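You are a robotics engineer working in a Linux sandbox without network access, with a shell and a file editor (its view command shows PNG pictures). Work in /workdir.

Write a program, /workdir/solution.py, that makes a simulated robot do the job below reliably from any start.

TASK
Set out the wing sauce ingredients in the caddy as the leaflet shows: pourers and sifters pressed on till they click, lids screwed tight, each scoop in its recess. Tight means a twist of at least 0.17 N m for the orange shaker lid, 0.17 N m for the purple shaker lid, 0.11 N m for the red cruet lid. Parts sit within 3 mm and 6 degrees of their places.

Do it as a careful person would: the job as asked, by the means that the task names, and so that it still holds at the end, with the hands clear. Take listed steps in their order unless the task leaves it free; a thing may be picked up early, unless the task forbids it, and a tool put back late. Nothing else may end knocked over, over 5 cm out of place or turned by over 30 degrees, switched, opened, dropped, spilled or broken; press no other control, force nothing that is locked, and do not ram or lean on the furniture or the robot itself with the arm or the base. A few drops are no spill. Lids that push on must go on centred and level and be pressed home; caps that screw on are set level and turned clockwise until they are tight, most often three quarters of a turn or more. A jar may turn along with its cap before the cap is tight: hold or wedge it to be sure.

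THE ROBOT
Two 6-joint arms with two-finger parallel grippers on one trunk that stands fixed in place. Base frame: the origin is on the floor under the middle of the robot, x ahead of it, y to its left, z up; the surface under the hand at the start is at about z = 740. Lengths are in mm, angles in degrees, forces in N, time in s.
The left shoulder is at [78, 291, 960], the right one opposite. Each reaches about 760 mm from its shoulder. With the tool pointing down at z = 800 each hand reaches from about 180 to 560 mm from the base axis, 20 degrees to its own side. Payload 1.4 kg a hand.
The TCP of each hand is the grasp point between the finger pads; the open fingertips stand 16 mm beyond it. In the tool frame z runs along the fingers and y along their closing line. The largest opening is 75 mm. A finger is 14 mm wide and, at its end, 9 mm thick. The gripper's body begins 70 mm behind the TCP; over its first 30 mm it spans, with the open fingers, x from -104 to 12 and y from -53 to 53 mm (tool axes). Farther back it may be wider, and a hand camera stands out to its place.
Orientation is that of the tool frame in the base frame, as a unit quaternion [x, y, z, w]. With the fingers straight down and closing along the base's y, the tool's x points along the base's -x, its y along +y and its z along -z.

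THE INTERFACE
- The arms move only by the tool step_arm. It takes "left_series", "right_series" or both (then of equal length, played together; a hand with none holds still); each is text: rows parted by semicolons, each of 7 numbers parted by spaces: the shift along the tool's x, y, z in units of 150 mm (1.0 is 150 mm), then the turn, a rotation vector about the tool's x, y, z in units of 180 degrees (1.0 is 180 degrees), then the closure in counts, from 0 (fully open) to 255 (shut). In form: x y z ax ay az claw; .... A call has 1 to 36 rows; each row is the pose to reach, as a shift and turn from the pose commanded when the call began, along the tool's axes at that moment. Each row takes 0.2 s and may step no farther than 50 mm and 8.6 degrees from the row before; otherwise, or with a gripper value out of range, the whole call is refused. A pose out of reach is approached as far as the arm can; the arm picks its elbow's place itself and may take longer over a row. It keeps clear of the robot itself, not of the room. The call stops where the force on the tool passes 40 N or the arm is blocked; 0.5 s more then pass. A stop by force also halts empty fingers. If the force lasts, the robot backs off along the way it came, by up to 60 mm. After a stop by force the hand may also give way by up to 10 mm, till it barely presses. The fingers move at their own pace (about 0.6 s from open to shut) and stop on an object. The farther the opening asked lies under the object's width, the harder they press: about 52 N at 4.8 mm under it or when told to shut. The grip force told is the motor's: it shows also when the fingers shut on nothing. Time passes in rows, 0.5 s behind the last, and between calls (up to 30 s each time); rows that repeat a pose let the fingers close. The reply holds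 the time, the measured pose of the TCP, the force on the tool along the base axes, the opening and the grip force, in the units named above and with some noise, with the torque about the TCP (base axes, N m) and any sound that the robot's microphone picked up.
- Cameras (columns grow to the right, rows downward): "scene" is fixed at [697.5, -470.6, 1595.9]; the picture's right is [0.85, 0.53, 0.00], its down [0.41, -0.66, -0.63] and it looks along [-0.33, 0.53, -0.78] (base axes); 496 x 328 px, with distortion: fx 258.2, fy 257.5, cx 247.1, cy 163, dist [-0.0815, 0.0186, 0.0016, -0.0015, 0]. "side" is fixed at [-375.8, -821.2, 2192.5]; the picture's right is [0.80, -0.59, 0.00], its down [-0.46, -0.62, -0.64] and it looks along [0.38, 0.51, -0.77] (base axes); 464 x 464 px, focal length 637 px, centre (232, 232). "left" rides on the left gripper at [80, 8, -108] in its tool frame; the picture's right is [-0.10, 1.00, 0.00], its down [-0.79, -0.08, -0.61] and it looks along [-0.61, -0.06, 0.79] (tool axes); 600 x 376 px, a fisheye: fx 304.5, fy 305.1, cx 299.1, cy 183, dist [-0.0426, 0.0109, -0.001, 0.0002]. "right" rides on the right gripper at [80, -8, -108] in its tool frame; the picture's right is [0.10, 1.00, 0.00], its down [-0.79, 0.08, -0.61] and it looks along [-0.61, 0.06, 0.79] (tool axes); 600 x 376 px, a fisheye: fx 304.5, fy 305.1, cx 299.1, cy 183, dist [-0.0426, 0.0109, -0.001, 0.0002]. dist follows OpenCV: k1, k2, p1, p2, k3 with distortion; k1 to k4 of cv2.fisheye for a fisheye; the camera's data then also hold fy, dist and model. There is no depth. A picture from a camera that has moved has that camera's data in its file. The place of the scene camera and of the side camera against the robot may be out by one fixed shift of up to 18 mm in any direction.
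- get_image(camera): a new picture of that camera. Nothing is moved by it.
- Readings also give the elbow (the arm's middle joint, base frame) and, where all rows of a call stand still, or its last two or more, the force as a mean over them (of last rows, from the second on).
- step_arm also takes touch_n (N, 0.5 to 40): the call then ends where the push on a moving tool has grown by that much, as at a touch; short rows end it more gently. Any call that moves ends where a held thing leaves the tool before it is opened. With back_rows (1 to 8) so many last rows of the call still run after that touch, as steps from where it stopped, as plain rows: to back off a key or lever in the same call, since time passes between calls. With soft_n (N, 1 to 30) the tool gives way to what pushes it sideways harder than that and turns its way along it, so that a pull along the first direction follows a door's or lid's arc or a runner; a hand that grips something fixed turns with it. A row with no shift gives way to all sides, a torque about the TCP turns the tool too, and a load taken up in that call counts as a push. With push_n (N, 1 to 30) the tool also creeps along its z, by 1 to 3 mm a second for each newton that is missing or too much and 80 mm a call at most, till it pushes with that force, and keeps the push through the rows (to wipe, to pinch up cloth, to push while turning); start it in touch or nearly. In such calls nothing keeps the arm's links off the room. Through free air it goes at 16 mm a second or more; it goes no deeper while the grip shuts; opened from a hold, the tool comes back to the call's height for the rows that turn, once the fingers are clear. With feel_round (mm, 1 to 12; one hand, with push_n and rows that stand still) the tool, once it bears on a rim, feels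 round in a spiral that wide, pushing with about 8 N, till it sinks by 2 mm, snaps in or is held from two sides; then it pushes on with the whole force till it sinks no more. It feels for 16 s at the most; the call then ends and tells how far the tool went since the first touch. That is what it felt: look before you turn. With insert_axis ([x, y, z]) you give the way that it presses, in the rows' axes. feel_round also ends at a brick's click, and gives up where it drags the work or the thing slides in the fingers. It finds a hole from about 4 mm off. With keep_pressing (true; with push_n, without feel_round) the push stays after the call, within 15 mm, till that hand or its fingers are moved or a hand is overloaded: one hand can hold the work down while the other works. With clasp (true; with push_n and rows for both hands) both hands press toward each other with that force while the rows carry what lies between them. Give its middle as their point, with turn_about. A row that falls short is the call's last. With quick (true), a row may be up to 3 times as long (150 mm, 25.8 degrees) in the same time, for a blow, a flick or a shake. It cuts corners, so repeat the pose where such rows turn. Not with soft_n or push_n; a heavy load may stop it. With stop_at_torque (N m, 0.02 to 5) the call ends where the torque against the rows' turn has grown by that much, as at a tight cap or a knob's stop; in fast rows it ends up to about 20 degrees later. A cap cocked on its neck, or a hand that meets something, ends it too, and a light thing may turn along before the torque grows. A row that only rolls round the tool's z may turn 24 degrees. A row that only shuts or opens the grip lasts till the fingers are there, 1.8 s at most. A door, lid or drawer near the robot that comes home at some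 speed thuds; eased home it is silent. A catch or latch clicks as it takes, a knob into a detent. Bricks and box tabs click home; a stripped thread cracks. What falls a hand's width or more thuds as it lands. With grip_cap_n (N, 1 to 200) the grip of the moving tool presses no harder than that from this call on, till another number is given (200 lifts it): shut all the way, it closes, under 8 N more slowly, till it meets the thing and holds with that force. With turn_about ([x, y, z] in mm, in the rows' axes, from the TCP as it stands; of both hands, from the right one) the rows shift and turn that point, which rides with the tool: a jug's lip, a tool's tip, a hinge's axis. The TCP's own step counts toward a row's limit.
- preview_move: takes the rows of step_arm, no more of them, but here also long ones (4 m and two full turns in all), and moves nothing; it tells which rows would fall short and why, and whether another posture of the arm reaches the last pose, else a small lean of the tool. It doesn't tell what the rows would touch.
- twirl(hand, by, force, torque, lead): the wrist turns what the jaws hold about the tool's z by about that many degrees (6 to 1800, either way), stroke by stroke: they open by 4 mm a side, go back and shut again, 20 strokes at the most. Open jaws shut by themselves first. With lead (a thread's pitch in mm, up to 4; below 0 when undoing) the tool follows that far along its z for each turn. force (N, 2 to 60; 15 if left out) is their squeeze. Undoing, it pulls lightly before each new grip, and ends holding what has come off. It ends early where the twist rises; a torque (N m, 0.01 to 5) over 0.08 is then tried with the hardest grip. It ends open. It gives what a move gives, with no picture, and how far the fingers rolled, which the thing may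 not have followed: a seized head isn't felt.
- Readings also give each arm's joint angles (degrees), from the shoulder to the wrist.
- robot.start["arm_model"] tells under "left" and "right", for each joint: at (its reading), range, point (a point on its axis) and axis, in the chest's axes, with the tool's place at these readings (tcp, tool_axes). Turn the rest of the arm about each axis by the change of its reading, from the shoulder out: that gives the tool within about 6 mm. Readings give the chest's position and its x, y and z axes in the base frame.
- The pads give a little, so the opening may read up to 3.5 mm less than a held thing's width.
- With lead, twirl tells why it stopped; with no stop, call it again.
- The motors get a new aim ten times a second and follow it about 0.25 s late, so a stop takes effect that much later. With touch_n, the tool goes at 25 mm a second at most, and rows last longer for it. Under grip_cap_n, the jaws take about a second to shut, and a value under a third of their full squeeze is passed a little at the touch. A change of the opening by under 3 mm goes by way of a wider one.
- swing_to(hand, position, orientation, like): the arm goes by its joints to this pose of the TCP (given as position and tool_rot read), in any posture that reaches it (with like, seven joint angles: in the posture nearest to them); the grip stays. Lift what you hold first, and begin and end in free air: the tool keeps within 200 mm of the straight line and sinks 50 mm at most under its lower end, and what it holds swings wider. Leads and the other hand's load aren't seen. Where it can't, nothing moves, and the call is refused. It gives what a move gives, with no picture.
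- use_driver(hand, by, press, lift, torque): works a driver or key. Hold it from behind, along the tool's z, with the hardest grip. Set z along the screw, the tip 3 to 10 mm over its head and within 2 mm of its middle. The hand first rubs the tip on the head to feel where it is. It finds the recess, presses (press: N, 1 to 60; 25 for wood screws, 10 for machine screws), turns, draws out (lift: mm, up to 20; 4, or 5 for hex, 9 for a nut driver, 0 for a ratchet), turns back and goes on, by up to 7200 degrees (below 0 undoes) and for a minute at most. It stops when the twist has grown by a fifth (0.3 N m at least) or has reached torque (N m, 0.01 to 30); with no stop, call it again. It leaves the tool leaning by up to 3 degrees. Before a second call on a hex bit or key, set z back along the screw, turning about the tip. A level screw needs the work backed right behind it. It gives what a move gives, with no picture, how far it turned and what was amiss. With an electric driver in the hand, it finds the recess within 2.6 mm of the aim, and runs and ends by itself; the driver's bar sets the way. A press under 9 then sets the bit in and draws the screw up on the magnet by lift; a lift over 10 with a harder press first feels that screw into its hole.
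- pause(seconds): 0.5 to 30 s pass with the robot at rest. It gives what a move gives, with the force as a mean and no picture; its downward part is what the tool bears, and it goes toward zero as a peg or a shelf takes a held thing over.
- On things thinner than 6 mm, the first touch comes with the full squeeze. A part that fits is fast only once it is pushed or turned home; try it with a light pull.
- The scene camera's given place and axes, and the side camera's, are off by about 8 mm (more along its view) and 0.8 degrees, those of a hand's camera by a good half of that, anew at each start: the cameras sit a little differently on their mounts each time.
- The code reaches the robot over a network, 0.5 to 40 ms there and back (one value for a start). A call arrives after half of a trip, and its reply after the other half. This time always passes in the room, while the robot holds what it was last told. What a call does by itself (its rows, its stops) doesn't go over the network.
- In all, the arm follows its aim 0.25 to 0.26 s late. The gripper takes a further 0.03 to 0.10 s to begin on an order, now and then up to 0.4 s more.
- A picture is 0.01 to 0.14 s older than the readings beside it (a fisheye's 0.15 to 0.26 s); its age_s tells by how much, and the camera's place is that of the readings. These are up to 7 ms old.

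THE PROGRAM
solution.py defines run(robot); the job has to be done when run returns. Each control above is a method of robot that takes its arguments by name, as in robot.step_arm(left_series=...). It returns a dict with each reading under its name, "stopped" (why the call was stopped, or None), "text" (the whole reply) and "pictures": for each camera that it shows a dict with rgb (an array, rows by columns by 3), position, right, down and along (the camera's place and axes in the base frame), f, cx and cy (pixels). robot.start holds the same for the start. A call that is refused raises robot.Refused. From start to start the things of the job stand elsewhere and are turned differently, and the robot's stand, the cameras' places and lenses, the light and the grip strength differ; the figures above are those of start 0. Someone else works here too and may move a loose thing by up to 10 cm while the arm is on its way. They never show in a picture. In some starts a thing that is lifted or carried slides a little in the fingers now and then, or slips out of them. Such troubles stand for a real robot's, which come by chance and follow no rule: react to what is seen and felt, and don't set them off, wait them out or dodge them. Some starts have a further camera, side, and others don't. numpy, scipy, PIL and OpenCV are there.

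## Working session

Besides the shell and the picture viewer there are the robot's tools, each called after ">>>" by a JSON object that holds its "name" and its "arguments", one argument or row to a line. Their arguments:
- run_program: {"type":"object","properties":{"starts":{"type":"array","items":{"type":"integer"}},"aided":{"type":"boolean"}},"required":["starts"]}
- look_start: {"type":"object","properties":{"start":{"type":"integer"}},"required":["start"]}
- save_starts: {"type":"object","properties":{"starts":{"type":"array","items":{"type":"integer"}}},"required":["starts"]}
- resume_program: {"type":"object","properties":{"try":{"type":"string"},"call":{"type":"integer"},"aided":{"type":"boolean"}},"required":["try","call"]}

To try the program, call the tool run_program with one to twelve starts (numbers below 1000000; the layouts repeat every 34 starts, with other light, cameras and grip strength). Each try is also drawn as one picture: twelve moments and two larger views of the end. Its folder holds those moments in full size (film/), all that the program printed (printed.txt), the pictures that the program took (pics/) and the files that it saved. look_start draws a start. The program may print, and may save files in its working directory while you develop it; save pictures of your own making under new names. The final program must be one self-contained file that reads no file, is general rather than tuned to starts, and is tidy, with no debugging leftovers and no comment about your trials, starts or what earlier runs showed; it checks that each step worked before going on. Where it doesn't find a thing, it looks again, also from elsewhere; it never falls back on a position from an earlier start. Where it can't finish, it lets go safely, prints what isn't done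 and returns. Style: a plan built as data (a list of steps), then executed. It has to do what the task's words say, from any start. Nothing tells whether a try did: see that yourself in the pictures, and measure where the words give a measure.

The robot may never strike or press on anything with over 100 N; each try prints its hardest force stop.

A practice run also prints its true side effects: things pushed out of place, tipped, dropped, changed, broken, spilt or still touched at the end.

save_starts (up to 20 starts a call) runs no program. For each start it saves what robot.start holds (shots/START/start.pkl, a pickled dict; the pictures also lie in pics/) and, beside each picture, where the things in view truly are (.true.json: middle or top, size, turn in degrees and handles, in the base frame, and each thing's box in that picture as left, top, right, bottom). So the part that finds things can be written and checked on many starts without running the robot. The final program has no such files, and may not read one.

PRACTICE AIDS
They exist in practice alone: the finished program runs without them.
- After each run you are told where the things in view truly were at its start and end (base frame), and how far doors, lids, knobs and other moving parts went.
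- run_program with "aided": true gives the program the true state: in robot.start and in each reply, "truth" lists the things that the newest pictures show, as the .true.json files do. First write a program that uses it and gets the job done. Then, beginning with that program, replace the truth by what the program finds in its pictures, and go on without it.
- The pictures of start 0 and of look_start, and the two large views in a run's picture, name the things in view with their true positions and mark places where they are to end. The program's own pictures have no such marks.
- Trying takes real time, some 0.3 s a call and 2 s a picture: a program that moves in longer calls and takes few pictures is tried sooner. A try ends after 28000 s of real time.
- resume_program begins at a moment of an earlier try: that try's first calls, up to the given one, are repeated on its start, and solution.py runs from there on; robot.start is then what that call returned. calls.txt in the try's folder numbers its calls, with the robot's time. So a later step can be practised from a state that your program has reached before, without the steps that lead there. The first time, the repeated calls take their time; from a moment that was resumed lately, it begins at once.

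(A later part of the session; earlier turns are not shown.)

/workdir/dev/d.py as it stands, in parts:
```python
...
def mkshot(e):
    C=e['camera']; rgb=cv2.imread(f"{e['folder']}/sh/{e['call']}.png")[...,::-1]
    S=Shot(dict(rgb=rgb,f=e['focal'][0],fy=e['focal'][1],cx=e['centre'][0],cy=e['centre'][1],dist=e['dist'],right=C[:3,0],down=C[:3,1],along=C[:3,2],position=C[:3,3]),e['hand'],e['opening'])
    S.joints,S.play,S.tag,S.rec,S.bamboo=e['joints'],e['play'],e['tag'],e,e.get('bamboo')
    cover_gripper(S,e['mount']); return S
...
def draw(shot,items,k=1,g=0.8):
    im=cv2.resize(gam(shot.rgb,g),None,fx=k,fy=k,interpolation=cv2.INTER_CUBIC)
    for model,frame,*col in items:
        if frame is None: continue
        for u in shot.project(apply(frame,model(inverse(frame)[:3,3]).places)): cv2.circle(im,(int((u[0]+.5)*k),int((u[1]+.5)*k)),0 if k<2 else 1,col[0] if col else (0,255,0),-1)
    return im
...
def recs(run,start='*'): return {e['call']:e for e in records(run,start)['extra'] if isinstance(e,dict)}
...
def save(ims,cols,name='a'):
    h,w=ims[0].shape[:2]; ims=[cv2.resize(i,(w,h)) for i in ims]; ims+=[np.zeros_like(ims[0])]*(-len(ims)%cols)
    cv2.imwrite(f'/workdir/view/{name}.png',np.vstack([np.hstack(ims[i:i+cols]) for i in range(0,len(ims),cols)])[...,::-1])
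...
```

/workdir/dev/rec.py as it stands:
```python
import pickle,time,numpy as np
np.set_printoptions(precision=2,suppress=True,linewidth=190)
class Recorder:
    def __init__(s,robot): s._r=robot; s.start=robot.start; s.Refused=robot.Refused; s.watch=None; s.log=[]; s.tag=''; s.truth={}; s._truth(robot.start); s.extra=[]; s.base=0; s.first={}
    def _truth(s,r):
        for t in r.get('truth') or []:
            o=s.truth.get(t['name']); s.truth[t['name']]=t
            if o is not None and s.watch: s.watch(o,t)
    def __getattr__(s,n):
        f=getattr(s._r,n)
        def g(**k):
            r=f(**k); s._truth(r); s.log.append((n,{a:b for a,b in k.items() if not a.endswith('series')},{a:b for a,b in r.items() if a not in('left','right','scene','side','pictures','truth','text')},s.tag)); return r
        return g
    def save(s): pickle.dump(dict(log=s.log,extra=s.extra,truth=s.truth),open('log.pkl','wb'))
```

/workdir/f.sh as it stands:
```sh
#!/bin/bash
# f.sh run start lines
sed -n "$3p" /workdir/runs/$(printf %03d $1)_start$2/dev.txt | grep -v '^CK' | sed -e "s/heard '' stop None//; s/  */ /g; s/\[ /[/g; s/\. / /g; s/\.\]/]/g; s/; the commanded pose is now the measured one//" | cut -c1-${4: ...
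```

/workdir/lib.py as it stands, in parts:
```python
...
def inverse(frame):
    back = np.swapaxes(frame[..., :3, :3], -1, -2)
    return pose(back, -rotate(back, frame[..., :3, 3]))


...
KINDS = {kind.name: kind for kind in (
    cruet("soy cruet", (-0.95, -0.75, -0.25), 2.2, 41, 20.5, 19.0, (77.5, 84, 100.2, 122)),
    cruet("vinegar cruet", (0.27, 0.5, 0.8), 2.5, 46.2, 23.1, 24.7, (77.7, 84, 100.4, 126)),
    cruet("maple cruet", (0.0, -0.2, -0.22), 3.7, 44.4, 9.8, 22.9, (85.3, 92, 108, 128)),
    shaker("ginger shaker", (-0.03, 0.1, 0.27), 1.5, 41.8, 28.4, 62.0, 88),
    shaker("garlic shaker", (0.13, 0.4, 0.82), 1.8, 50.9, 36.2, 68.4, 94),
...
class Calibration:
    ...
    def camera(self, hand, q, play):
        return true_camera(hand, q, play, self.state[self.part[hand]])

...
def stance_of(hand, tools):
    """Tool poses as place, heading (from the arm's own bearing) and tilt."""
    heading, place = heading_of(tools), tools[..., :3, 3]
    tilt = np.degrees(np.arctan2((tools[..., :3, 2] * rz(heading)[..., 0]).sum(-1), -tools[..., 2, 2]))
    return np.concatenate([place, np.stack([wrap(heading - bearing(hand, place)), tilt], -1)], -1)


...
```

>>> {"name": "run_program", "arguments": {
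  "starts": [38,39,40,42,44,46,47,48,49,50],
  "aided": true
}}

```text
start 38: the program ran to its end; ended at 2018 s after 1098 calls; force stops 0; side effects: none; picture: runs/034_start38/film.png
truly, at the start (base frame, mm): bamboo caddy middle [450.0, 210.0, 757.0], turned -90.0 degrees; soy cruet middle [319.0, 480.0, 805.0], turned -110.0 degrees; vinegar cruet middle [423.0, 691.0, 803.0], turned 137.0 degrees; ginger shaker middle [278.0, 324.0, 784.0], turned 115.0 degrees; garlic shaker middle [544.0, 540.0, 791.0], turned 93.0 degrees; maple cruet middle [763.0, 495.0, 804.0], turned -131.0 degrees; half tablespoon scoop middle [511.0, -252.0, 748.0], turned 79.0 degrees; half teaspoon scoop middle [385.0, -187.0, 752.0], turned -90.0 degrees; teaspoon scoop middle [386.0, -77.0, 752.0], turned -90.0 degrees; tablespoon scoop middle [389.0, -133.0, 754.0], turned -90.0 degrees; blue pourer middle [367.0, -262.0, 754.0], turned 59.0 degrees; beige pourer middle [617.0, 144.0, 754.0], turned -158.0 degrees; yellow sifter middle [664.0, -44.0, 745.0], turned 144.0 degrees; orange shaker lid middle [582.0, -165.0, 754.0], turned -109.0 degrees; white sifter middle [271.0, -106.0, 745.0], turned 156.0 degrees; purple shaker lid middle [490.0, -21.0, 754.0], turned -10.0 degrees
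truly, at the end (base frame, mm): bamboo caddy middle [450.0, 210.0, 757.0], turned -90.0 degrees; soy cruet middle [523.0, 336.0, 811.0], turned -145.0 degrees; vinegar cruet middle [525.0, 273.0, 813.0], turned 89.0 degrees; ginger shaker middle [523.0, 214.0, 794.0], turned 88.0 degrees; garlic shaker middle [524.0, 148.0, 797.0], turned 89.0 degrees; maple cruet middle [524.0, 80.0, 814.0], turned 178.0 degrees; half tablespoon scoop middle [404.0, 274.0, 761.0], turned -90.0 degrees; half teaspoon scoop middle [402.0, 213.0, 761.0], turned -90.0 degrees; teaspoon scoop middle [403.0, 147.0, 761.0], turned -90.0 degrees; tablespoon scoop middle [405.0, 81.0, 763.0], turned -91.0 degrees; blue pourer middle [523.0, 336.0, 876.0], turned 93.0 degrees; beige pourer middle [525.0, 273.0, 880.0], turned -78.0 degrees; yellow sifter middle [523.0, 214.0, 836.0], turned 175.0 degrees; orange shaker lid middle [523.0, 214.0, 835.0], turned -179.0 degrees; white sifter middle [524.0, 148.0, 842.0], turned -125.0 degrees; purple shaker lid middle [524.0, 148.0, 841.0], turned -91.0 degrees
soy 0 -1 0 y-0 t0|vinegar 1 1 0 y0 t0|ginger -1 -1 0 y-2 t0|garlic -1 0 0 y-1 t0|maple 1 0 0 y-2 t0|blue 0 -1 0 y0 t0|beige 1 1 0 y0 t0|yellow -1 -1 0 y0 t0|white -1 0 0 y-0 t0|purple -1 0 -3 y-0 t0|orange -1 -1 -3 y-0 t0|hTB 0 -2 0 y0 t0|hts 0 -2 0 y0 t0|ts 0 -2 0 y0 t0|TB 1 -3 0 y-1 t0|
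half tablespoon scoop: it is not where it was
half tablespoon scoop: it is not where it was
half tablespoon scoop: it does not sit right
half tablespoon scoop: it is not where it was
half tablespoon scoop: no hand can bring it there
teaspoon scoop: it is not where it was
half tablespoon scoop: it is not where it was
The caddy is set out.
LEFT [] calls 1098 cpu 405

start 39: the program ran to its end; ended at 1587 s after 850 calls; force stops 0; side effects: none; picture: runs/034_start39/film.png
truly, at the start (base frame, mm): bamboo caddy middle [328.0, 116.0, 757.0], turned -91.0 degrees; soy cruet middle [621.0, 375.0, 801.0], turned 34.0 degrees; vinegar cruet middle [343.0, 471.0, 807.0], turned -116.0 degrees; ginger shaker middle [257.0, 478.0, 788.0], turned -150.0 degrees; garlic shaker middle [473.0, 346.0, 791.0], turned 30.0 degrees; maple cruet middle [333.0, 572.0, 804.0], turned 162.0 degrees; half tablespoon scoop middle [287.0, -123.0, 752.0], turned -90.0 degrees; half teaspoon scoop middle [285.0, -287.0, 752.0], turned -90.0 degrees; teaspoon scoop middle [430.0, -274.0, 752.0], turned -97.0 degrees; tablespoon scoop middle [291.0, -195.0, 754.0], turned -67.0 degrees; blue pourer middle [420.0, -361.0, 754.0], turned -108.0 degrees; beige pourer middle [563.0, -271.0, 754.0], turned 174.0 degrees; yellow sifter middle [314.0, -351.0, 745.0], turned -110.0 degrees; orange shaker lid middle [482.0, -156.0, 754.0], turned -175.0 degrees; white sifter middle [529.0, 157.0, 745.0], turned 55.0 degrees; purple shaker lid middle [492.0, -9.0, 750.0], turned -20.0 degrees
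truly, at the end (base frame, mm): bamboo caddy middle [328.0, 116.0, 757.0], turned -91.0 degrees; soy cruet middle [405.0, 241.0, 811.0], turned 14.0 degrees; vinegar cruet middle [402.0, 179.0, 813.0], turned -177.0 degrees; ginger shaker middle [401.0, 117.0, 794.0], turned 177.0 degrees; garlic shaker middle [400.0, 53.0, 797.0], turned -2.0 degrees; maple cruet middle [400.0, -14.0, 814.0], turned 87.0 degrees; half tablespoon scoop middle [283.0, 181.0, 761.0], turned -90.0 degrees; half teaspoon scoop middle [282.0, 120.0, 761.0], turned -90.0 degrees; teaspoon scoop middle [281.0, 54.0, 761.0], turned -90.0 degrees; tablespoon scoop middle [282.0, -12.0, 763.0], turned -91.0 degrees; blue pourer middle [405.0, 241.0, 876.0], turned -108.0 degrees; beige pourer middle [402.0, 179.0, 880.0], turned -142.0 degrees; orange shaker lid middle [401.0, 117.0, 835.0], turned 162.0 degrees; white sifter middle [400.0, 53.0, 842.0], turned 28.0 degrees; purple shaker lid middle [400.0, 53.0, 841.0], turned -94.0 degrees; red cruet lid middle [400.0, -14.0, 873.0], turned -147.0 degrees
soy 0 1 0 y0 t0|vinegar 0 -1 0 y0 t0|ginger 1 -1 0 y-2 t0|garlic -1 -1 0 y-1 t0|maple 0 0 0 y-2 t0|blue 0 1 0 y0 t0|beige 0 -1 0 y0 t0|yellow 1 -1 0 y0 t0|white -1 -1 0 y0 t0|purple -1 -1 -3 y-0 t0|orange 1 -1 -3 y-0 t0|hTB -1 -2 0 y1 t0|hts -1 0 0 y1 t0|ts -1 -1 0 y1 t0|TB 0 -1 0 y0 t0|
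The caddy is set out.
LEFT [] calls 850 cpu 301

start 40: the program ran to its end; ended at 1872 s after 999 calls; force stops 0; side effects: none; picture: runs/034_start40/film.png
truly, at the start (base frame, mm): bamboo caddy middle [395.0, 75.0, 757.0], turned -89.0 degrees; soy cruet middle [445.0, 304.0, 805.0], turned 119.0 degrees; vinegar cruet middle [373.0, 289.0, 807.0], turned 114.0 degrees; ginger shaker middle [344.0, 379.0, 788.0], turned 172.0 degrees; garlic shaker middle [416.0, 398.0, 791.0], turned 104.0 degrees; maple cruet middle [337.0, 521.0, 804.0], turned 2.0 degrees; half tablespoon scoop middle [244.0, -67.0, 748.0], turned 2.0 degrees; half teaspoon scoop middle [335.0, -337.0, 752.0], turned -90.0 degrees; teaspoon scoop middle [336.0, -227.0, 752.0], turned -90.0 degrees; tablespoon scoop middle [615.0, -252.0, 750.0], turned -1.0 degrees; blue pourer middle [407.0, -180.0, 758.0], turned 69.0 degrees; beige pourer middle [549.0, -41.0, 754.0], turned 116.0 degrees; yellow sifter middle [613.0, -399.0, 745.0], turned 139.0 degrees; orange shaker lid middle [383.0, -421.0, 750.0], turned 153.0 degrees; white sifter middle [299.0, -401.0, 745.0], turned 60.0 degrees; purple shaker lid middle [527.0, -216.0, 754.0], turned -78.0 degrees
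truly, at the end (base frame, mm): bamboo caddy middle [395.0, 75.0, 757.0], turned -89.0 degrees; soy cruet middle [465.0, 203.0, 811.0], turned 106.0 degrees; vinegar cruet middle [467.0, 140.0, 813.0], turned 81.0 degrees; ginger shaker middle [468.0, 79.0, 794.0], turned 91.0 degrees; garlic shaker middle [469.0, 14.0, 797.0], turned 0.0 degrees; maple cruet middle [471.0, -53.0, 814.0], turned -91.0 degrees; half tablespoon scoop middle [349.0, 138.0, 761.0], turned -88.0 degrees; half teaspoon scoop middle [346.0, 77.0, 761.0], turned -88.0 degrees; teaspoon scoop middle [349.0, 11.0, 761.0], turned -88.0 degrees; tablespoon scoop middle [353.0, -55.0, 763.0], turned -88.0 degrees; blue pourer middle [465.0, 203.0, 876.0], turned 102.0 degrees; beige pourer middle [467.0, 140.0, 880.0], turned 63.0 degrees; yellow sifter middle [468.0, 79.0, 836.0], turned -139.0 degrees; orange shaker lid middle [468.0, 79.0, 835.0], turned -175.0 degrees; white sifter middle [469.0, 14.0, 842.0], turned -164.0 degrees; purple shaker lid middle [469.0, 14.0, 841.0], turned -116.0 degrees
soy -1 -2 0 y-0 t0|vinegar 0 -1 0 y0 t0|ginger 0 -1 0 y0 t0|garlic -1 -1 0 y-1 t0|maple 0 0 0 y-2 t0|blue -1 -2 0 y-0 t0|beige 0 -1 0 y0 t0|yellow 0 -1 0 y-0 t0|white -1 -1 0 y0 t0|purple -1 -1 -3 y-0 t0|orange 0 -1 -3 y0 t0|hTB -1 -1 0 y1 t0|hts -1 -3 0 y1 t0|ts -1 -2 0 y1 t0|TB -1 -2 0 y1 t0|
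maple cruet: it does not go in
orange shaker lid: the hand met something
The caddy is set out.
LEFT [] calls 999 cpu 332

start 42: the program ran to its end; ended at 2043 s after 1049 calls; force stops 0; side effects: none; picture: runs/034_start42/film.png
truly, at the start (base frame, mm): bamboo caddy middle [487.0, 65.0, 757.0], turned -180.0 degrees; soy cruet middle [425.0, 548.0, 801.0], turned -84.0 degrees; vinegar cruet middle [535.0, 441.0, 807.0], turned -81.0 degrees; ginger shaker middle [514.0, 306.0, 788.0], turned -179.0 degrees; garlic shaker middle [388.0, 420.0, 791.0], turned 138.0 degrees; maple cruet middle [635.0, 334.0, 808.0], turned -22.0 degrees; half tablespoon scoop middle [437.0, -173.0, 752.0], turned -90.0 degrees; half teaspoon scoop middle [326.0, -123.0, 748.0], turned -172.0 degrees; teaspoon scoop middle [436.0, -227.0, 752.0], turned -90.0 degrees; tablespoon scoop middle [445.0, -427.0, 750.0], turned -109.0 degrees; blue pourer middle [609.0, -411.0, 754.0], turned -67.0 degrees; beige pourer middle [627.0, -187.0, 758.0], turned -104.0 degrees; yellow sifter middle [554.0, -413.0, 745.0], turned 85.0 degrees; orange shaker lid middle [717.0, -232.0, 750.0], turned 22.0 degrees; white sifter middle [470.0, -101.0, 745.0], turned -105.0 degrees; purple shaker lid middle [557.0, -100.0, 750.0], turned -118.0 degrees
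truly, at the end (base frame, mm): bamboo caddy middle [487.0, 65.0, 757.0], turned -180.0 degrees; soy cruet middle [613.0, -7.0, 811.0], turned -152.0 degrees; vinegar cruet middle [552.0, -8.0, 813.0], turned -137.0 degrees; ginger shaker middle [490.0, -8.0, 794.0], turned 178.0 degrees; garlic shaker middle [425.0, -9.0, 797.0], turned 89.0 degrees; maple cruet middle [358.0, -9.0, 814.0], turned -92.0 degrees; half tablespoon scoop middle [552.0, 112.0, 761.0], turned -180.0 degrees; half teaspoon scoop middle [491.0, 113.0, 761.0], turned -180.0 degrees; teaspoon scoop middle [424.0, 112.0, 761.0], turned 180.0 degrees; tablespoon scoop middle [357.0, 109.0, 763.0], turned -180.0 degrees; blue pourer middle [613.0, -7.0, 876.0], turned 18.0 degrees; beige pourer middle [552.0, -8.0, 880.0], turned -96.0 degrees; yellow sifter middle [490.0, -8.0, 836.0], turned 154.0 degrees; orange shaker lid middle [490.0, -8.0, 835.0], turned -53.0 degrees; purple shaker lid middle [425.0, -9.0, 841.0], turned 91.0 degrees; red cruet lid middle [358.0, -9.0, 873.0], turned -99.0 degrees
soy 0 -2 0 y-0 t0|vinegar -1 -1 0 y0 t0|ginger 0 -1 0 y-2 t0|garlic -1 0 0 y-1 t0|maple 0 0 0 y-2 t0|blue 0 -2 0 y0 t0|beige -1 -1 0 y-0 t0|yellow 0 -1 0 y0 t0|white -1 0 0 y0 t0|purple -1 0 -3 y-0 t0|orange 0 -1 -3 y-0 t0|hTB -1 -3 0 y0 t0|hts -1 -2 0 y0 t0|ts 0 -2 0 y0 t0|TB 1 -2 0 y0 t0|
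white sifter: the hand met something
white sifter: the hand met something
half tablespoon scoop: it does not go in
The caddy is set out.
LEFT [] calls 1049 cpu 348

start 44: the program ran to its end; ended at 1980 s after 952 calls; force stops 0; side effects: none; picture: runs/034_start44/film.png
truly, at the start (base frame, mm): bamboo caddy middle [350.0, 210.0, 757.0], turned -90.0 degrees; soy cruet middle [200.0, 325.0, 801.0], turned -149.0 degrees; vinegar cruet middle [343.0, 682.0, 803.0], turned -131.0 degrees; ginger shaker middle [190.0, 96.0, 784.0], turned 118.0 degrees; garlic shaker middle [371.0, 440.0, 791.0], turned -60.0 degrees; maple cruet middle [285.0, 589.0, 808.0], turned -31.0 degrees; half tablespoon scoop middle [527.0, 218.0, 748.0], turned -173.0 degrees; half teaspoon scoop middle [269.0, -171.0, 752.0], turned -102.0 degrees; teaspoon scoop middle [293.0, -63.0, 752.0], turned -102.0 degrees; tablespoon scoop middle [284.0, -119.0, 754.0], turned -102.0 degrees; blue pourer middle [270.0, 12.0, 758.0], turned 63.0 degrees; beige pourer middle [528.0, 95.0, 754.0], turned 127.0 degrees; yellow sifter middle [401.0, -98.0, 749.0], turned -179.0 degrees; orange shaker lid middle [264.0, -239.0, 750.0], turned 40.0 degrees; white sifter middle [573.0, -59.0, 745.0], turned 41.0 degrees; purple shaker lid middle [575.0, -215.0, 750.0], turned 85.0 degrees
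truly, at the end (base frame, mm): bamboo caddy middle [350.0, 210.0, 757.0], turned -90.0 degrees; soy cruet middle [423.0, 337.0, 811.0], turned -104.0 degrees; vinegar cruet middle [423.0, 275.0, 813.0], turned 170.0 degrees; ginger shaker middle [190.0, 96.0, 784.0], turned 118.0 degrees; garlic shaker middle [423.0, 148.0, 797.0], turned -91.0 degrees; maple cruet middle [424.0, 81.0, 814.0], turned -92.0 degrees; half tablespoon scoop middle [306.0, 274.0, 761.0], turned -91.0 degrees; half teaspoon scoop middle [304.0, 212.0, 761.0], turned -90.0 degrees; teaspoon scoop middle [304.0, 147.0, 761.0], turned -90.0 degrees; tablespoon scoop middle [308.0, 81.0, 763.0], turned -92.0 degrees; blue pourer middle [423.0, 337.0, 876.0], turned 164.0 degrees; beige pourer middle [423.0, 275.0, 880.0], turned 163.0 degrees; yellow sifter middle [401.0, -98.0, 749.0], turned -179.0 degrees; orange shaker lid middle [264.0, -239.0, 750.0], turned 40.0 degrees; white sifter middle [423.0, 148.0, 842.0], turned 106.0 degrees; purple shaker lid middle [423.0, 148.0, 841.0], turned 55.0 degrees
soy -1 -1 0 y-0 t0|vinegar -1 -1 0 y0 t0|garlic -1 -1 0 y-1 t0|maple 0 0 0 y-2 t0|blue -1 -1 0 y-0 t0|beige -1 -1 0 y0 t0|white -1 -1 0 y-0 t0|purple -1 -1 -3 y0 t0|hTB 1 0 0 y-1 t0|hts 1 0 0 y0 t0|ts 0 -1 0 y0 t0|TB 1 0 0 y-2 t3|
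ginger shaker: it is not where it was
ginger shaker: it is not where it was
ginger shaker: it is not where it was
ginger shaker: right hand out of reach, approached as far as the arm can
ginger shaker: left hand out of reach, approached as far as the arm can
ginger shaker: left hand out of reach, approached as far as the arm can
ginger shaker: it is not where it was
purple shaker lid: the hand met something
tablespoon scoop: it does not go in
ginger shaker: it is not where it was
ginger shaker: it is not where it was
ginger shaker: it is not where it was
ginger shaker: no hand can bring it there
Not done: ginger shaker, yellow sifter, orange shaker lid
LEFT ['ginger', 'yellow', 'orange'] calls 952 cpu 394

start 46: the program ran to its end; ended at 1730 s after 947 calls; force stops 0; side effects: none; picture: runs/034_start46/film.png
truly, at the start (base frame, mm): bamboo caddy middle [413.0, 46.0, 757.0], turned -9.0 degrees; soy cruet middle [446.0, 370.0, 805.0], turned 48.0 degrees; vinegar cruet middle [434.0, 243.0, 807.0], turned 125.0 degrees; ginger shaker middle [368.0, 334.0, 788.0], turned -87.0 degrees; garlic shaker middle [372.0, 482.0, 787.0], turned 150.0 degrees; maple cruet middle [526.0, 244.0, 808.0], turned -88.0 degrees; half tablespoon scoop middle [337.0, -223.0, 752.0], turned -90.0 degrees; half teaspoon scoop middle [361.0, -344.0, 752.0], turned 101.0 degrees; teaspoon scoop middle [259.0, -284.0, 752.0], turned -101.0 degrees; tablespoon scoop middle [433.0, -472.0, 750.0], turned 90.0 degrees; blue pourer middle [261.0, -462.0, 754.0], turned -55.0 degrees; beige pourer middle [547.0, -449.0, 754.0], turned 94.0 degrees; yellow sifter middle [445.0, -240.0, 749.0], turned -66.0 degrees; orange shaker lid middle [616.0, -252.0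, 750.0], turned -120.0 degrees; white sifter middle [556.0, -146.0, 745.0], turned 5.0 degrees; purple shaker lid middle [611.0, -410.0, 750.0], turned 9.0 degrees
truly, at the end (base frame, mm): bamboo caddy middle [414.0, 46.0, 757.0], turned -9.0 degrees; soy cruet middle [300.0, 138.0, 811.0], turned 4.0 degrees; vinegar cruet middle [362.0, 128.0, 813.0], turned 105.0 degrees; ginger shaker middle [421.0, 119.0, 794.0], turned -100.0 degrees; garlic shaker middle [486.0, 109.0, 797.0], turned 80.0 degrees; maple cruet middle [552.0, 99.0, 814.0], turned -101.0 degrees; half tablespoon scoop middle [344.0, 11.0, 761.0], turned -8.0 degrees; half teaspoon scoop middle [403.0, 0.0, 761.0], turned -9.0 degrees; teaspoon scoop middle [469.0, -11.0, 761.0], turned -8.0 degrees; tablespoon scoop middle [536.0, -16.0, 763.0], turned -9.0 degrees; blue pourer middle [300.0, 138.0, 876.0], turned 70.0 degrees; beige pourer middle [362.0, 128.0, 880.0], turned -142.0 degrees; yellow sifter middle [421.0, 119.0, 836.0], turned -83.0 degrees; orange shaker lid middle [421.0, 119.0, 835.0], turned 162.0 degrees; white sifter middle [486.0, 109.0, 842.0], turned -31.0 degrees; purple shaker lid middle [486.0, 109.0, 841.0], turned -50.0 degrees
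soy -1 -1 0 y0 t0|vinegar 0 -1 0 y0 t0|ginger -2 -1 0 y-1 t0|garlic -2 -1 0 y-1 t0|maple -1 0 0 y-2 t0|blue -1 -1 0 y0 t0|beige 0 -1 0 y0 t0|yellow -2 -1 0 y0 t0|white -2 -1 0 y0 t0|purple -2 -1 -3 y0 t0|orange -2 -1 -3 y0 t0|hTB -1 -1 0 y1 t0|hts -1 -1 0 y0 t0|ts -1 -2 0 y1 t0|TB 1 0 0 y0 t2|
The caddy is set out.
LEFT [] calls 947 cpu 315

start 47: the program ran to its end; ended at 1715 s after 918 calls; force stops 0; side effects: none; picture: runs/034_start47/film.png
truly, at the start (base frame, mm): bamboo caddy middle [400.0, 110.0, 757.0], turned -90.0 degrees; soy cruet middle [526.0, 338.0, 805.0], turned -151.0 degrees; vinegar cruet middle [292.0, 406.0, 807.0], turned -66.0 degrees; ginger shaker middle [552.0, 603.0, 784.0], turned 110.0 degrees; garlic shaker middle [444.0, 497.0, 791.0], turned 102.0 degrees; maple cruet middle [432.0, 335.0, 808.0], turned -17.0 degrees; half tablespoon scoop middle [337.0, -123.0, 752.0], turned -90.0 degrees; half teaspoon scoop middle [326.0, -295.0, 752.0], turned 83.0 degrees; teaspoon scoop middle [336.0, -177.0, 752.0], turned -90.0 degrees; tablespoon scoop middle [339.0, -233.0, 754.0], turned -90.0 degrees; blue pourer middle [609.0, -158.0, 754.0], turned -15.0 degrees; beige pourer middle [462.0, -137.0, 758.0], turned -18.0 degrees; yellow sifter middle [515.0, -377.0, 745.0], turned 30.0 degrees; orange shaker lid middle [492.0, -269.0, 754.0], turned -87.0 degrees; white sifter middle [563.0, -34.0, 745.0], turned -59.0 degrees; purple shaker lid middle [614.0, -226.0, 750.0], turned 169.0 degrees
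truly, at the end (base frame, mm): bamboo caddy middle [400.0, 110.0, 757.0], turned -90.0 degrees; soy cruet middle [475.0, 237.0, 811.0], turned -170.0 degrees; vinegar cruet middle [475.0, 175.0, 813.0], turned -125.0 degrees; ginger shaker middle [475.0, 112.0, 794.0], turned -2.0 degrees; garlic shaker middle [473.0, 48.0, 797.0], turned 88.0 degrees; maple cruet middle [475.0, -19.0, 814.0], turned -92.0 degrees; half tablespoon scoop middle [355.0, 174.0, 761.0], turned -89.0 degrees; half teaspoon scoop middle [354.0, 113.0, 761.0], turned -90.0 degrees; teaspoon scoop middle [353.0, 48.0, 761.0], turned -89.0 degrees; tablespoon scoop middle [357.0, -18.0, 763.0], turned -90.0 degrees; blue pourer middle [475.0, 237.0, 876.0], turned 46.0 degrees; beige pourer middle [475.0, 175.0, 880.0], turned 3.0 degrees; yellow sifter middle [475.0, 112.0, 836.0], turned 74.0 degrees; orange shaker lid middle [475.0, 112.0, 835.0], turned -142.0 degrees; white sifter middle [473.0, 48.0, 842.0], turned -61.0 degrees; purple shaker lid middle [473.0, 48.0, 841.0], turned 134.0 degrees
soy -1 1 0 y-0 t0|vinegar -1 1 0 y-0 t0|ginger 1 1 0 y-2 t0|garlic -1 -1 0 y-2 t0|maple 0 1 0 y-2 t0|blue -1 1 0 y0 t0|beige -1 1 0 y0 t0|yellow 1 1 0 y0 t0|white -1 -1 0 y0 t0|purple -1 -1 -3 y0 t0|orange 1 1 -3 y0 t0|hTB -1 -1 0 y1 t0|hts 0 0 0 y0 t0|ts -2 -2 0 y1 t0|TB -1 -1 0 y0 t0|
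garlic shaker: it is not where it was
The caddy is set out.
LEFT [] calls 918 cpu 333

start 48: the program ran to its end; ended at 1689 s after 899 calls; force stops 0; side effects: none; picture: runs/034_start48/film.png
truly, at the start (base frame, mm): bamboo caddy middle [400.0, 60.0, 757.0], turned -90.0 degrees; soy cruet middle [517.0, 555.0, 801.0], turned 171.0 degrees; vinegar cruet middle [389.0, 522.0, 803.0], turned -14.0 degrees; ginger shaker middle [400.0, 428.0, 788.0], turned -82.0 degrees; garlic shaker middle [698.0, 372.0, 787.0], turned 116.0 degrees; maple cruet middle [471.0, 350.0, 808.0], turned 53.0 degrees; half tablespoon scoop middle [337.0, -173.0, 752.0], turned -90.0 degrees; half teaspoon scoop middle [358.0, -388.0, 751.0], turned -173.0 degrees; teaspoon scoop middle [336.0, -227.0, 752.0], turned -90.0 degrees; tablespoon scoop middle [339.0, -283.0, 754.0], turned -90.0 degrees; blue pourer middle [405.0, -399.0, 754.0], turned -162.0 degrees; beige pourer middle [248.0, -70.0, 754.0], turned -159.0 degrees; yellow sifter middle [482.0, -353.0, 749.0], turned 148.0 degrees; orange shaker lid middle [272.0, -347.0, 754.0], turned 132.0 degrees; white sifter middle [614.0, -337.0, 745.0], turned 57.0 degrees; purple shaker lid middle [616.0, -239.0, 750.0], turned 175.0 degrees
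truly, at the end (base frame, mm): bamboo caddy middle [400.0, 60.0, 757.0], turned -90.0 degrees; soy cruet middle [474.0, 187.0, 811.0], turned 128.0 degrees; vinegar cruet middle [473.0, 124.0, 813.0], turned -83.0 degrees; ginger shaker middle [474.0, 64.0, 794.0], turned -92.0 degrees; garlic shaker middle [473.0, -2.0, 797.0], turned 88.0 degrees; maple cruet middle [473.0, -69.0, 814.0], turned -3.0 degrees; half tablespoon scoop middle [354.0, 124.0, 761.0], turned -90.0 degrees; half teaspoon scoop middle [351.0, 63.0, 761.0], turned -90.0 degrees; teaspoon scoop middle [352.0, -3.0, 761.0], turned -90.0 degrees; tablespoon scoop middle [358.0, -70.0, 763.0], turned -90.0 degrees; blue pourer middle [474.0, 187.0, 876.0], turned -180.0 degrees; beige pourer middle [473.0, 124.0, 880.0], turned -99.0 degrees; yellow sifter middle [474.0, 64.0, 836.0], turned -58.0 degrees; orange shaker lid middle [474.0, 64.0, 835.0], turned 127.0 degrees; white sifter middle [473.0, -2.0, 842.0], turned 122.0 degrees; purple shaker lid middle [473.0, -2.0, 841.0], turned 120.0 degrees
soy -1 0 0 y-0 t0|vinegar 0 -1 0 y-0 t0|ginger -1 0 0 y-2 t0|garlic -1 -1 0 y-2 t0|maple 0 -1 0 y-3 t0|blue -1 0 0 y0 t0|beige 0 -1 0 y0 t0|yellow -1 0 0 y0 t0|white -1 -1 0 y0 t0|purple -1 -1 -3 y-0 t0|orange -1 0 -3 y0 t0|hTB 0 -2 0 y0 t0|hts 0 -3 0 y0 t0|ts 0 -3 0 y0 t0|TB 1 0 0 y0 t0|
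The caddy is set out.
LEFT [] calls 899 cpu 336

start 49: the program ran to its end; ended at 1796 s after 967 calls; force stops 0; side effects: none; picture: runs/034_start49/film.png
truly, at the start (base frame, mm): bamboo caddy middle [400.0, 60.0, 757.0], turned -90.0 degrees; soy cruet middle [494.0, 587.0, 801.0], turned 90.0 degrees; vinegar cruet middle [321.0, 559.0, 803.0], turned -82.0 degrees; ginger shaker middle [225.0, 110.0, 784.0], turned -150.0 degrees; garlic shaker middle [304.0, 451.0, 791.0], turned -168.0 degrees; maple cruet middle [518.0, 363.0, 808.0], turned 137.0 degrees; half tablespoon scoop middle [225.0, -218.0, 748.0], turned 5.0 degrees; half teaspoon scoop middle [280.0, -382.0, 751.0], turned -29.0 degrees; teaspoon scoop middle [343.0, -186.0, 752.0], turned 143.0 degrees; tablespoon scoop middle [339.0, -283.0, 754.0], turned -90.0 degrees; blue pourer middle [412.0, -347.0, 758.0], turned 13.0 degrees; beige pourer middle [570.0, 28.0, 754.0], turned -51.0 degrees; yellow sifter middle [525.0, -422.0, 745.0], turned -176.0 degrees; orange shaker lid middle [517.0, -233.0, 754.0], turned 3.0 degrees; white sifter middle [391.0, -401.0, 745.0], turned 101.0 degrees; purple shaker lid middle [604.0, -221.0, 750.0], turned -69.0 degrees
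truly, at the end (base frame, mm): bamboo caddy middle [400.0, 60.0, 757.0], turned -90.0 degrees; soy cruet middle [474.0, 185.0, 811.0], turned 50.0 degrees; vinegar cruet middle [473.0, 124.0, 813.0], turned -172.0 degrees; ginger shaker middle [473.0, 64.0, 794.0], turned 178.0 degrees; garlic shaker middle [475.0, -3.0, 797.0], turned 89.0 degrees; maple cruet middle [473.0, -68.0, 814.0], turned 88.0 degrees; half tablespoon scoop middle [356.0, 125.0, 761.0], turned -90.0 degrees; half teaspoon scoop middle [354.0, 63.0, 761.0], turned -89.0 degrees; teaspoon scoop middle [353.0, -4.0, 761.0], turned -90.0 degrees; tablespoon scoop middle [357.0, -69.0, 763.0], turned -88.0 degrees; blue pourer middle [474.0, 185.0, 876.0], turned 174.0 degrees; beige pourer middle [473.0, 124.0, 880.0], turned -37.0 degrees; yellow sifter middle [473.0, 64.0, 836.0], turned -78.0 degrees; orange shaker lid middle [473.0, 64.0, 835.0], turned -29.0 degrees; white sifter middle [475.0, -3.0, 842.0], turned -110.0 degrees; purple shaker lid middle [475.0, -3.0, 841.0], turned -111.0 degrees
soy 1 0 0 y0 t0|vinegar 0 -1 0 y-0 t0|ginger -1 -1 0 y-2 t0|garlic 0 1 0 y-1 t0|maple -1 -1 0 y-2 t0|blue 1 0 0 y-0 t0|beige 0 -1 0 y0 t0|yellow -1 -1 0 y0 t0|white 0 1 0 y-0 t0|purple 0 1 -3 y-0 t0|orange -1 -1 -3 y0 t0|hTB -1 0 0 y0 t0|hts -1 0 0 y1 t0|ts 1 -2 0 y0 t0|TB -2 -1 0 y2 t2|
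soy cruet: stopped in row 7 (left hand): the held thing left the tool; the commanded pose is now the measured 
half tablespoon scoop: the grip missed
half tablespoon scoop: the grip missed
half tablespoon scoop: right hand out of reach, approached as far as the arm can
The caddy is set out.
LEFT [] calls 967 cpu 391

start 50: the program ran to its end; ended at 1753 s after 933 calls; force stops 0; side effects: none; picture: runs/034_start50/film.png
truly, at the start (base frame, mm): bamboo caddy middle [388.0, 144.0, 757.0], turned -179.0 degrees; soy cruet middle [460.0, 674.0, 801.0], turned -168.0 degrees; vinegar cruet middle [358.0, 620.0, 803.0], turned 142.0 degrees; ginger shaker middle [267.0, 301.0, 784.0], turned 14.0 degrees; garlic shaker middle [475.0, 491.0, 791.0], turned -170.0 degrees; maple cruet middle [376.0, 399.0, 808.0], turned 169.0 degrees; half tablespoon scoop middle [337.0, -73.0, 752.0], turned -90.0 degrees; half teaspoon scoop middle [228.0, -58.0, 748.0], turned 2.0 degrees; teaspoon scoop middle [336.0, -127.0, 752.0], turned -90.0 degrees; tablespoon scoop middle [494.0, -319.0, 750.0], turned 94.0 degrees; blue pourer middle [409.0, -2.0, 754.0], turned 29.0 degrees; beige pourer middle [614.0, -88.0, 754.0], turned 127.0 degrees; yellow sifter middle [352.0, -327.0, 745.0], turned 88.0 degrees; orange shaker lid middle [296.0, -242.0, 754.0], turned 67.0 degrees; white sifter middle [510.0, -211.0, 749.0], turned 105.0 degrees; purple shaker lid middle [502.0, -102.0, 754.0], turned -168.0 degrees
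truly, at the end (base frame, mm): bamboo caddy middle [388.0, 144.0, 757.0], turned -179.0 degrees; soy cruet middle [516.0, 73.0, 811.0], turned 116.0 degrees; vinegar cruet middle [454.0, 72.0, 813.0], turned 64.0 degrees; ginger shaker middle [393.0, 71.0, 794.0], turned -1.0 degrees; garlic shaker middle [328.0, 70.0, 797.0], turned 90.0 degrees; maple cruet middle [261.0, 68.0, 814.0], turned 89.0 degrees; half tablespoon scoop middle [452.0, 190.0, 761.0], turned -178.0 degrees; half teaspoon scoop middle [390.0, 192.0, 761.0], turned -179.0 degrees; teaspoon scoop middle [324.0, 190.0, 761.0], turned -178.0 degrees; tablespoon scoop middle [258.0, 183.0, 763.0], turned -179.0 degrees; blue pourer middle [516.0, 73.0, 876.0], turned 103.0 degrees; beige pourer middle [454.0, 72.0, 880.0], turned 149.0 degrees; yellow sifter middle [393.0, 71.0, 836.0], turned 105.0 degrees; orange shaker lid middle [393.0, 71.0, 835.0], turned -86.0 degrees; white sifter middle [328.0, 70.0, 842.0], turned 117.0 degrees; purple shaker lid middle [328.0, 70.0, 841.0], turned 105.0 degrees
soy -1 -1 0 y0 t0|vinegar -1 -1 0 y0 t0|ginger -1 -1 0 y-2 t0|garlic -2 -1 0 y-1 t0|maple -1 0 0 y-2 t0|blue -1 -1 0 y0 t0|beige -1 -1 0 y-0 t0|yellow -1 -1 0 y0 t0|white -2 -1 0 y0 t0|purple -2 -1 -3 y0 t0|orange -1 -1 -3 y0 t0|hTB -2 -1 0 y1 t0|hts 0 -2 0 y0 t0|ts -1 -2 0 y1 t0|TB 0 1 0 y0 t0|
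The caddy is set out.
LEFT [] calls 933 cpu 329
```

```bash
cd /workdir; cat /tmp/mem.txt | tr '\n' ';'; echo; for f in runs/034_start*/dev.txt; do echo -n "$(echo $f | cut -c15-16): "; awk '/ take /{n=$3} /approach off/{k=0; t=0} /STIR/{k++} / tap off/{t++} /STEP/{if(k+t) printf "%s:%d+%d ", substr(n,1,4), k,t; k=0;t=0} /does not go in/{printf "%s:X ", substr(n,1,4)}' $f; echo; done; cp solution.py dev/old/solution_034.py
```

```text
18:06 335 0.00 1;18:10 2174 6.63 21;18:14 2492 10.53 21;18:18 2531 10.41 21;18:22 2037 5.80 21;18:26 2037 2.87 21;18:30 2059 3.05 21;18:34 2089 2.22 21;18:38 2098 0.64 21;18:42 2111 0.63 21;18:46 1964 2.37 20;18:50 1301 1.86 12;18:54 389 0.46 4;
38: soy:1+4 beig:1+0 red:1+0 hTB:1+5 
39: blue:1+0 yell:1+0 oran:1+4 hts:1+0 ts:1+1 
40: mapl:X mapl:1+0 yell:1+0 red:1+0 oran:1+0 
42: soy:1+5 mapl:1+0 yell:1+0 oran:2+11 purp:1+2 hTB:X hTB:1+0 
44: purp:2+9 hTB:4+29 hts:2+10 TB:X TB:1+3 
46: garl:1+0 whit:1+0 red:1+0 
47: beig:1+0 yell:1+0 purp:1+0 red:1+0 
48: garl:1+0 blue:1+0 yell:1+0 TB:1+0 
49: blue:1+0 oran:1+0 hts:1+9 TB:1+1 
50: beig:1+0 purp:1+4 oran:1+4 hTB:2+9 
```

```bash
cd /workdir; grep -n "ginger" runs/034_start44/dev.txt | grep -v " see ginger.*ok.*err \[ *-\?[01]" | head -0; head -1 runs/034_start44/dev.txt | cut -c1-200; n=$(grep -n "take ginger" runs/034_start44/dev.txt | head -1 | cut -d: -f1); ./f.sh 34 44 $n,$((n+42)) 130 | grep -v "caddy sup"
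```

```text
71 survey [342. 212. -89.] trays 2 leaf True soy:0 vinegar:2 maple:2 ginger:0 garlic:1 blue:1 beige:1 yellow:2 white:2 red:? orange:1 purple:2 hts:2 ts:2 hTB:1 TB:1 cpu 142
176 take ginger left
179 see ginger NO sup 0.72 seen 0.16 ch [0 0 0 0 0 0] lean 0.0 err [0.3 -0.1 0 ]
ginger shaker: it is not where it was
189 take ginger left
192 see ginger NO sup 0.72 seen 0.17 ch [0 0 0 0 0 0] lean 0.0 err [-0.7 0.5 0 ]
ginger shaker: it is not where it was
202 take ginger right
206 see ginger NO sup 0.27 seen 1.00 ch [0 0 0 0 0 0] lean 88.0 err [-14.4 116.4 38.9]
206 see ginger NO sup 0.28 seen 1.00 ch [0 0 0 0 0 0] lean 92.0 err [54.6 116.4 41.3]
ginger shaker: it is not where it was
217 take ginger right
222 caddy --
222 see ginger ok sup 0.64 seen 0.91 ch [-4.5 -1 1.2 -0 -0 -1.7] lean 0.0 err [2.2 0.8 1.2]
222 see blue NO sup 0.00 seen 0.00 ch [0 0 0 0 0 0] lean 0.0 err [1.4 -1.6 1.7]
225 caddy --
225 see ginger ok sup 0.66 seen 0.89 ch [-0.4 0.7 1.2 -0.1 0 -0.4] lean 0.1 err [1.8 0.1 1.2]
225 see blue NO sup 0.00 seen 0.00 ch [0 0 0 0 0 0] lean 0.0 err [-0.4 -0.4 1.7]
227 STOP right hand out of reach, approached as far as the arm can F [0.5 -1.4 0.4] [189 94 844 98 41]
227 closed off [-0.3 -0.2 11.9] opening 51.0 / 34.9 F [0.5 -1.4 0.4]
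ginger shaker: right hand out of reach, approached as far as the arm can
228 take ginger left
231 STOP left hand out of reach, approached as far as the arm can F [0.3 -0.3 1.1] [187 99 874 77 -20]
ginger shaker: left hand out of reach, approached as far as the arm can
232 take ginger left
235 see ginger ok sup 0.66 seen 0.22 ch [0.5 1.2 -0.2 -0 0 -0 ] lean 0.0 err [0.5 0.1 -0.2]
236 STOP left hand out of reach, approached as far as the arm can F [-0.1 0.6 0.5] [181 95 870 41 -1]
236 closed off [-2.5 -1.5 40 ] opening 50.8 / 34.9 F [-0.1 0.6 0.5]
ginger shaker: left hand out of reach, approached as far as the arm can
237 take ginger right
241 see ginger NO sup 0.60 seen 0.19 ch [0 0 0 0 0 0] lean 0.0 err [0.5 0.3 0 ]
ginger shaker: it is not where it was
242 STEP set_in ginger shaker False 66 calls cpu 38
242 take maple left
246 see maple ok sup 0.76 seen 1.00 ch [0.1 -2.6 -0.9 -0.1 -0.1 -0.4] lean 0.1 err [-0.2 1.1 -0.9]
250 see maple ok sup 0.79 seen 1.00 ch [0.2 0.6 0 -0.1 -0 0.3] lean 0.2 err [-0.7 0.8 -0.9]
252 closed off [0.6 -0.4 -1.5] opening 22.0 / 22.9 F [0.1 0.2 1.3]
```

```bash
cd /workdir; grep -n -E "take ginger|ginger shaker|see ginger|STOP" runs/034_start44/dev.txt | awk -F: '$1>230' | tail -14 | sed 's/  */ /g' | cut -c1-130; ./py <<'E'
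R=recs(34,44); ims=[]
for c in (179,222,235,241):
    e=R[c]; S=mkshot(e); f=[x for x in e['fits'] if x[0]=='ginger shaker'][-1]
    im=draw(S,[(KINDS['ginger shaker'].edges,f[1])]); T=S.camera@inverse(e['mount']); cv2.putText(im,f"{c} {e['hand']} {stance_of(e['hand'],T).round()}",(4,14),0,.5,(255,255,0),1); ims.append(im)
save(ims,2)
E
```

```text
503:893 see ginger NO sup 0.26 seen 0.98 ch [0. 0. 0. 0. 0. 0.] lean 87.8 err [-127.5 75.5 38.9]
504:893 see ginger NO sup 0.36 seen 0.71 ch [0. 0. 0. 0. 0. 0.] lean 92.2 err [-58.5 76.9 41.5]
505:ginger shaker: it is not where it was
506:913 take ginger left
508:916 see ginger NO sup 0.44 seen 1.00 ch [0. 0. 0. 0. 0. 0.] lean 86.7 err [-207.4 161.6 38.9]
509:916 see ginger NO sup 0.33 seen 0.91 ch [0. 0. 0. 0. 0. 0.] lean 93.3 err [-276.3 162.4 42.8]
510:ginger shaker: it is not where it was
511:935 take ginger right
513:939 see ginger NO sup 0.30 seen 0.48 ch [0. 0. 0. 0. 0. 0.] lean 91.5 err [-257.9 90. 38.9]
514:939 see ginger NO sup 0.26 seen 0.95 ch [0. 0. 0. 0. 0. 0.] lean 88.5 err [-188.9 90. 37.1]
515:ginger shaker: it is not where it was
516:ginger shaker: no hand can bring it there
517:951 STEP set_in ginger shaker False 68 calls cpu 53
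518:Not done: ginger shaker, yellow sifter, orange shaker lid
```

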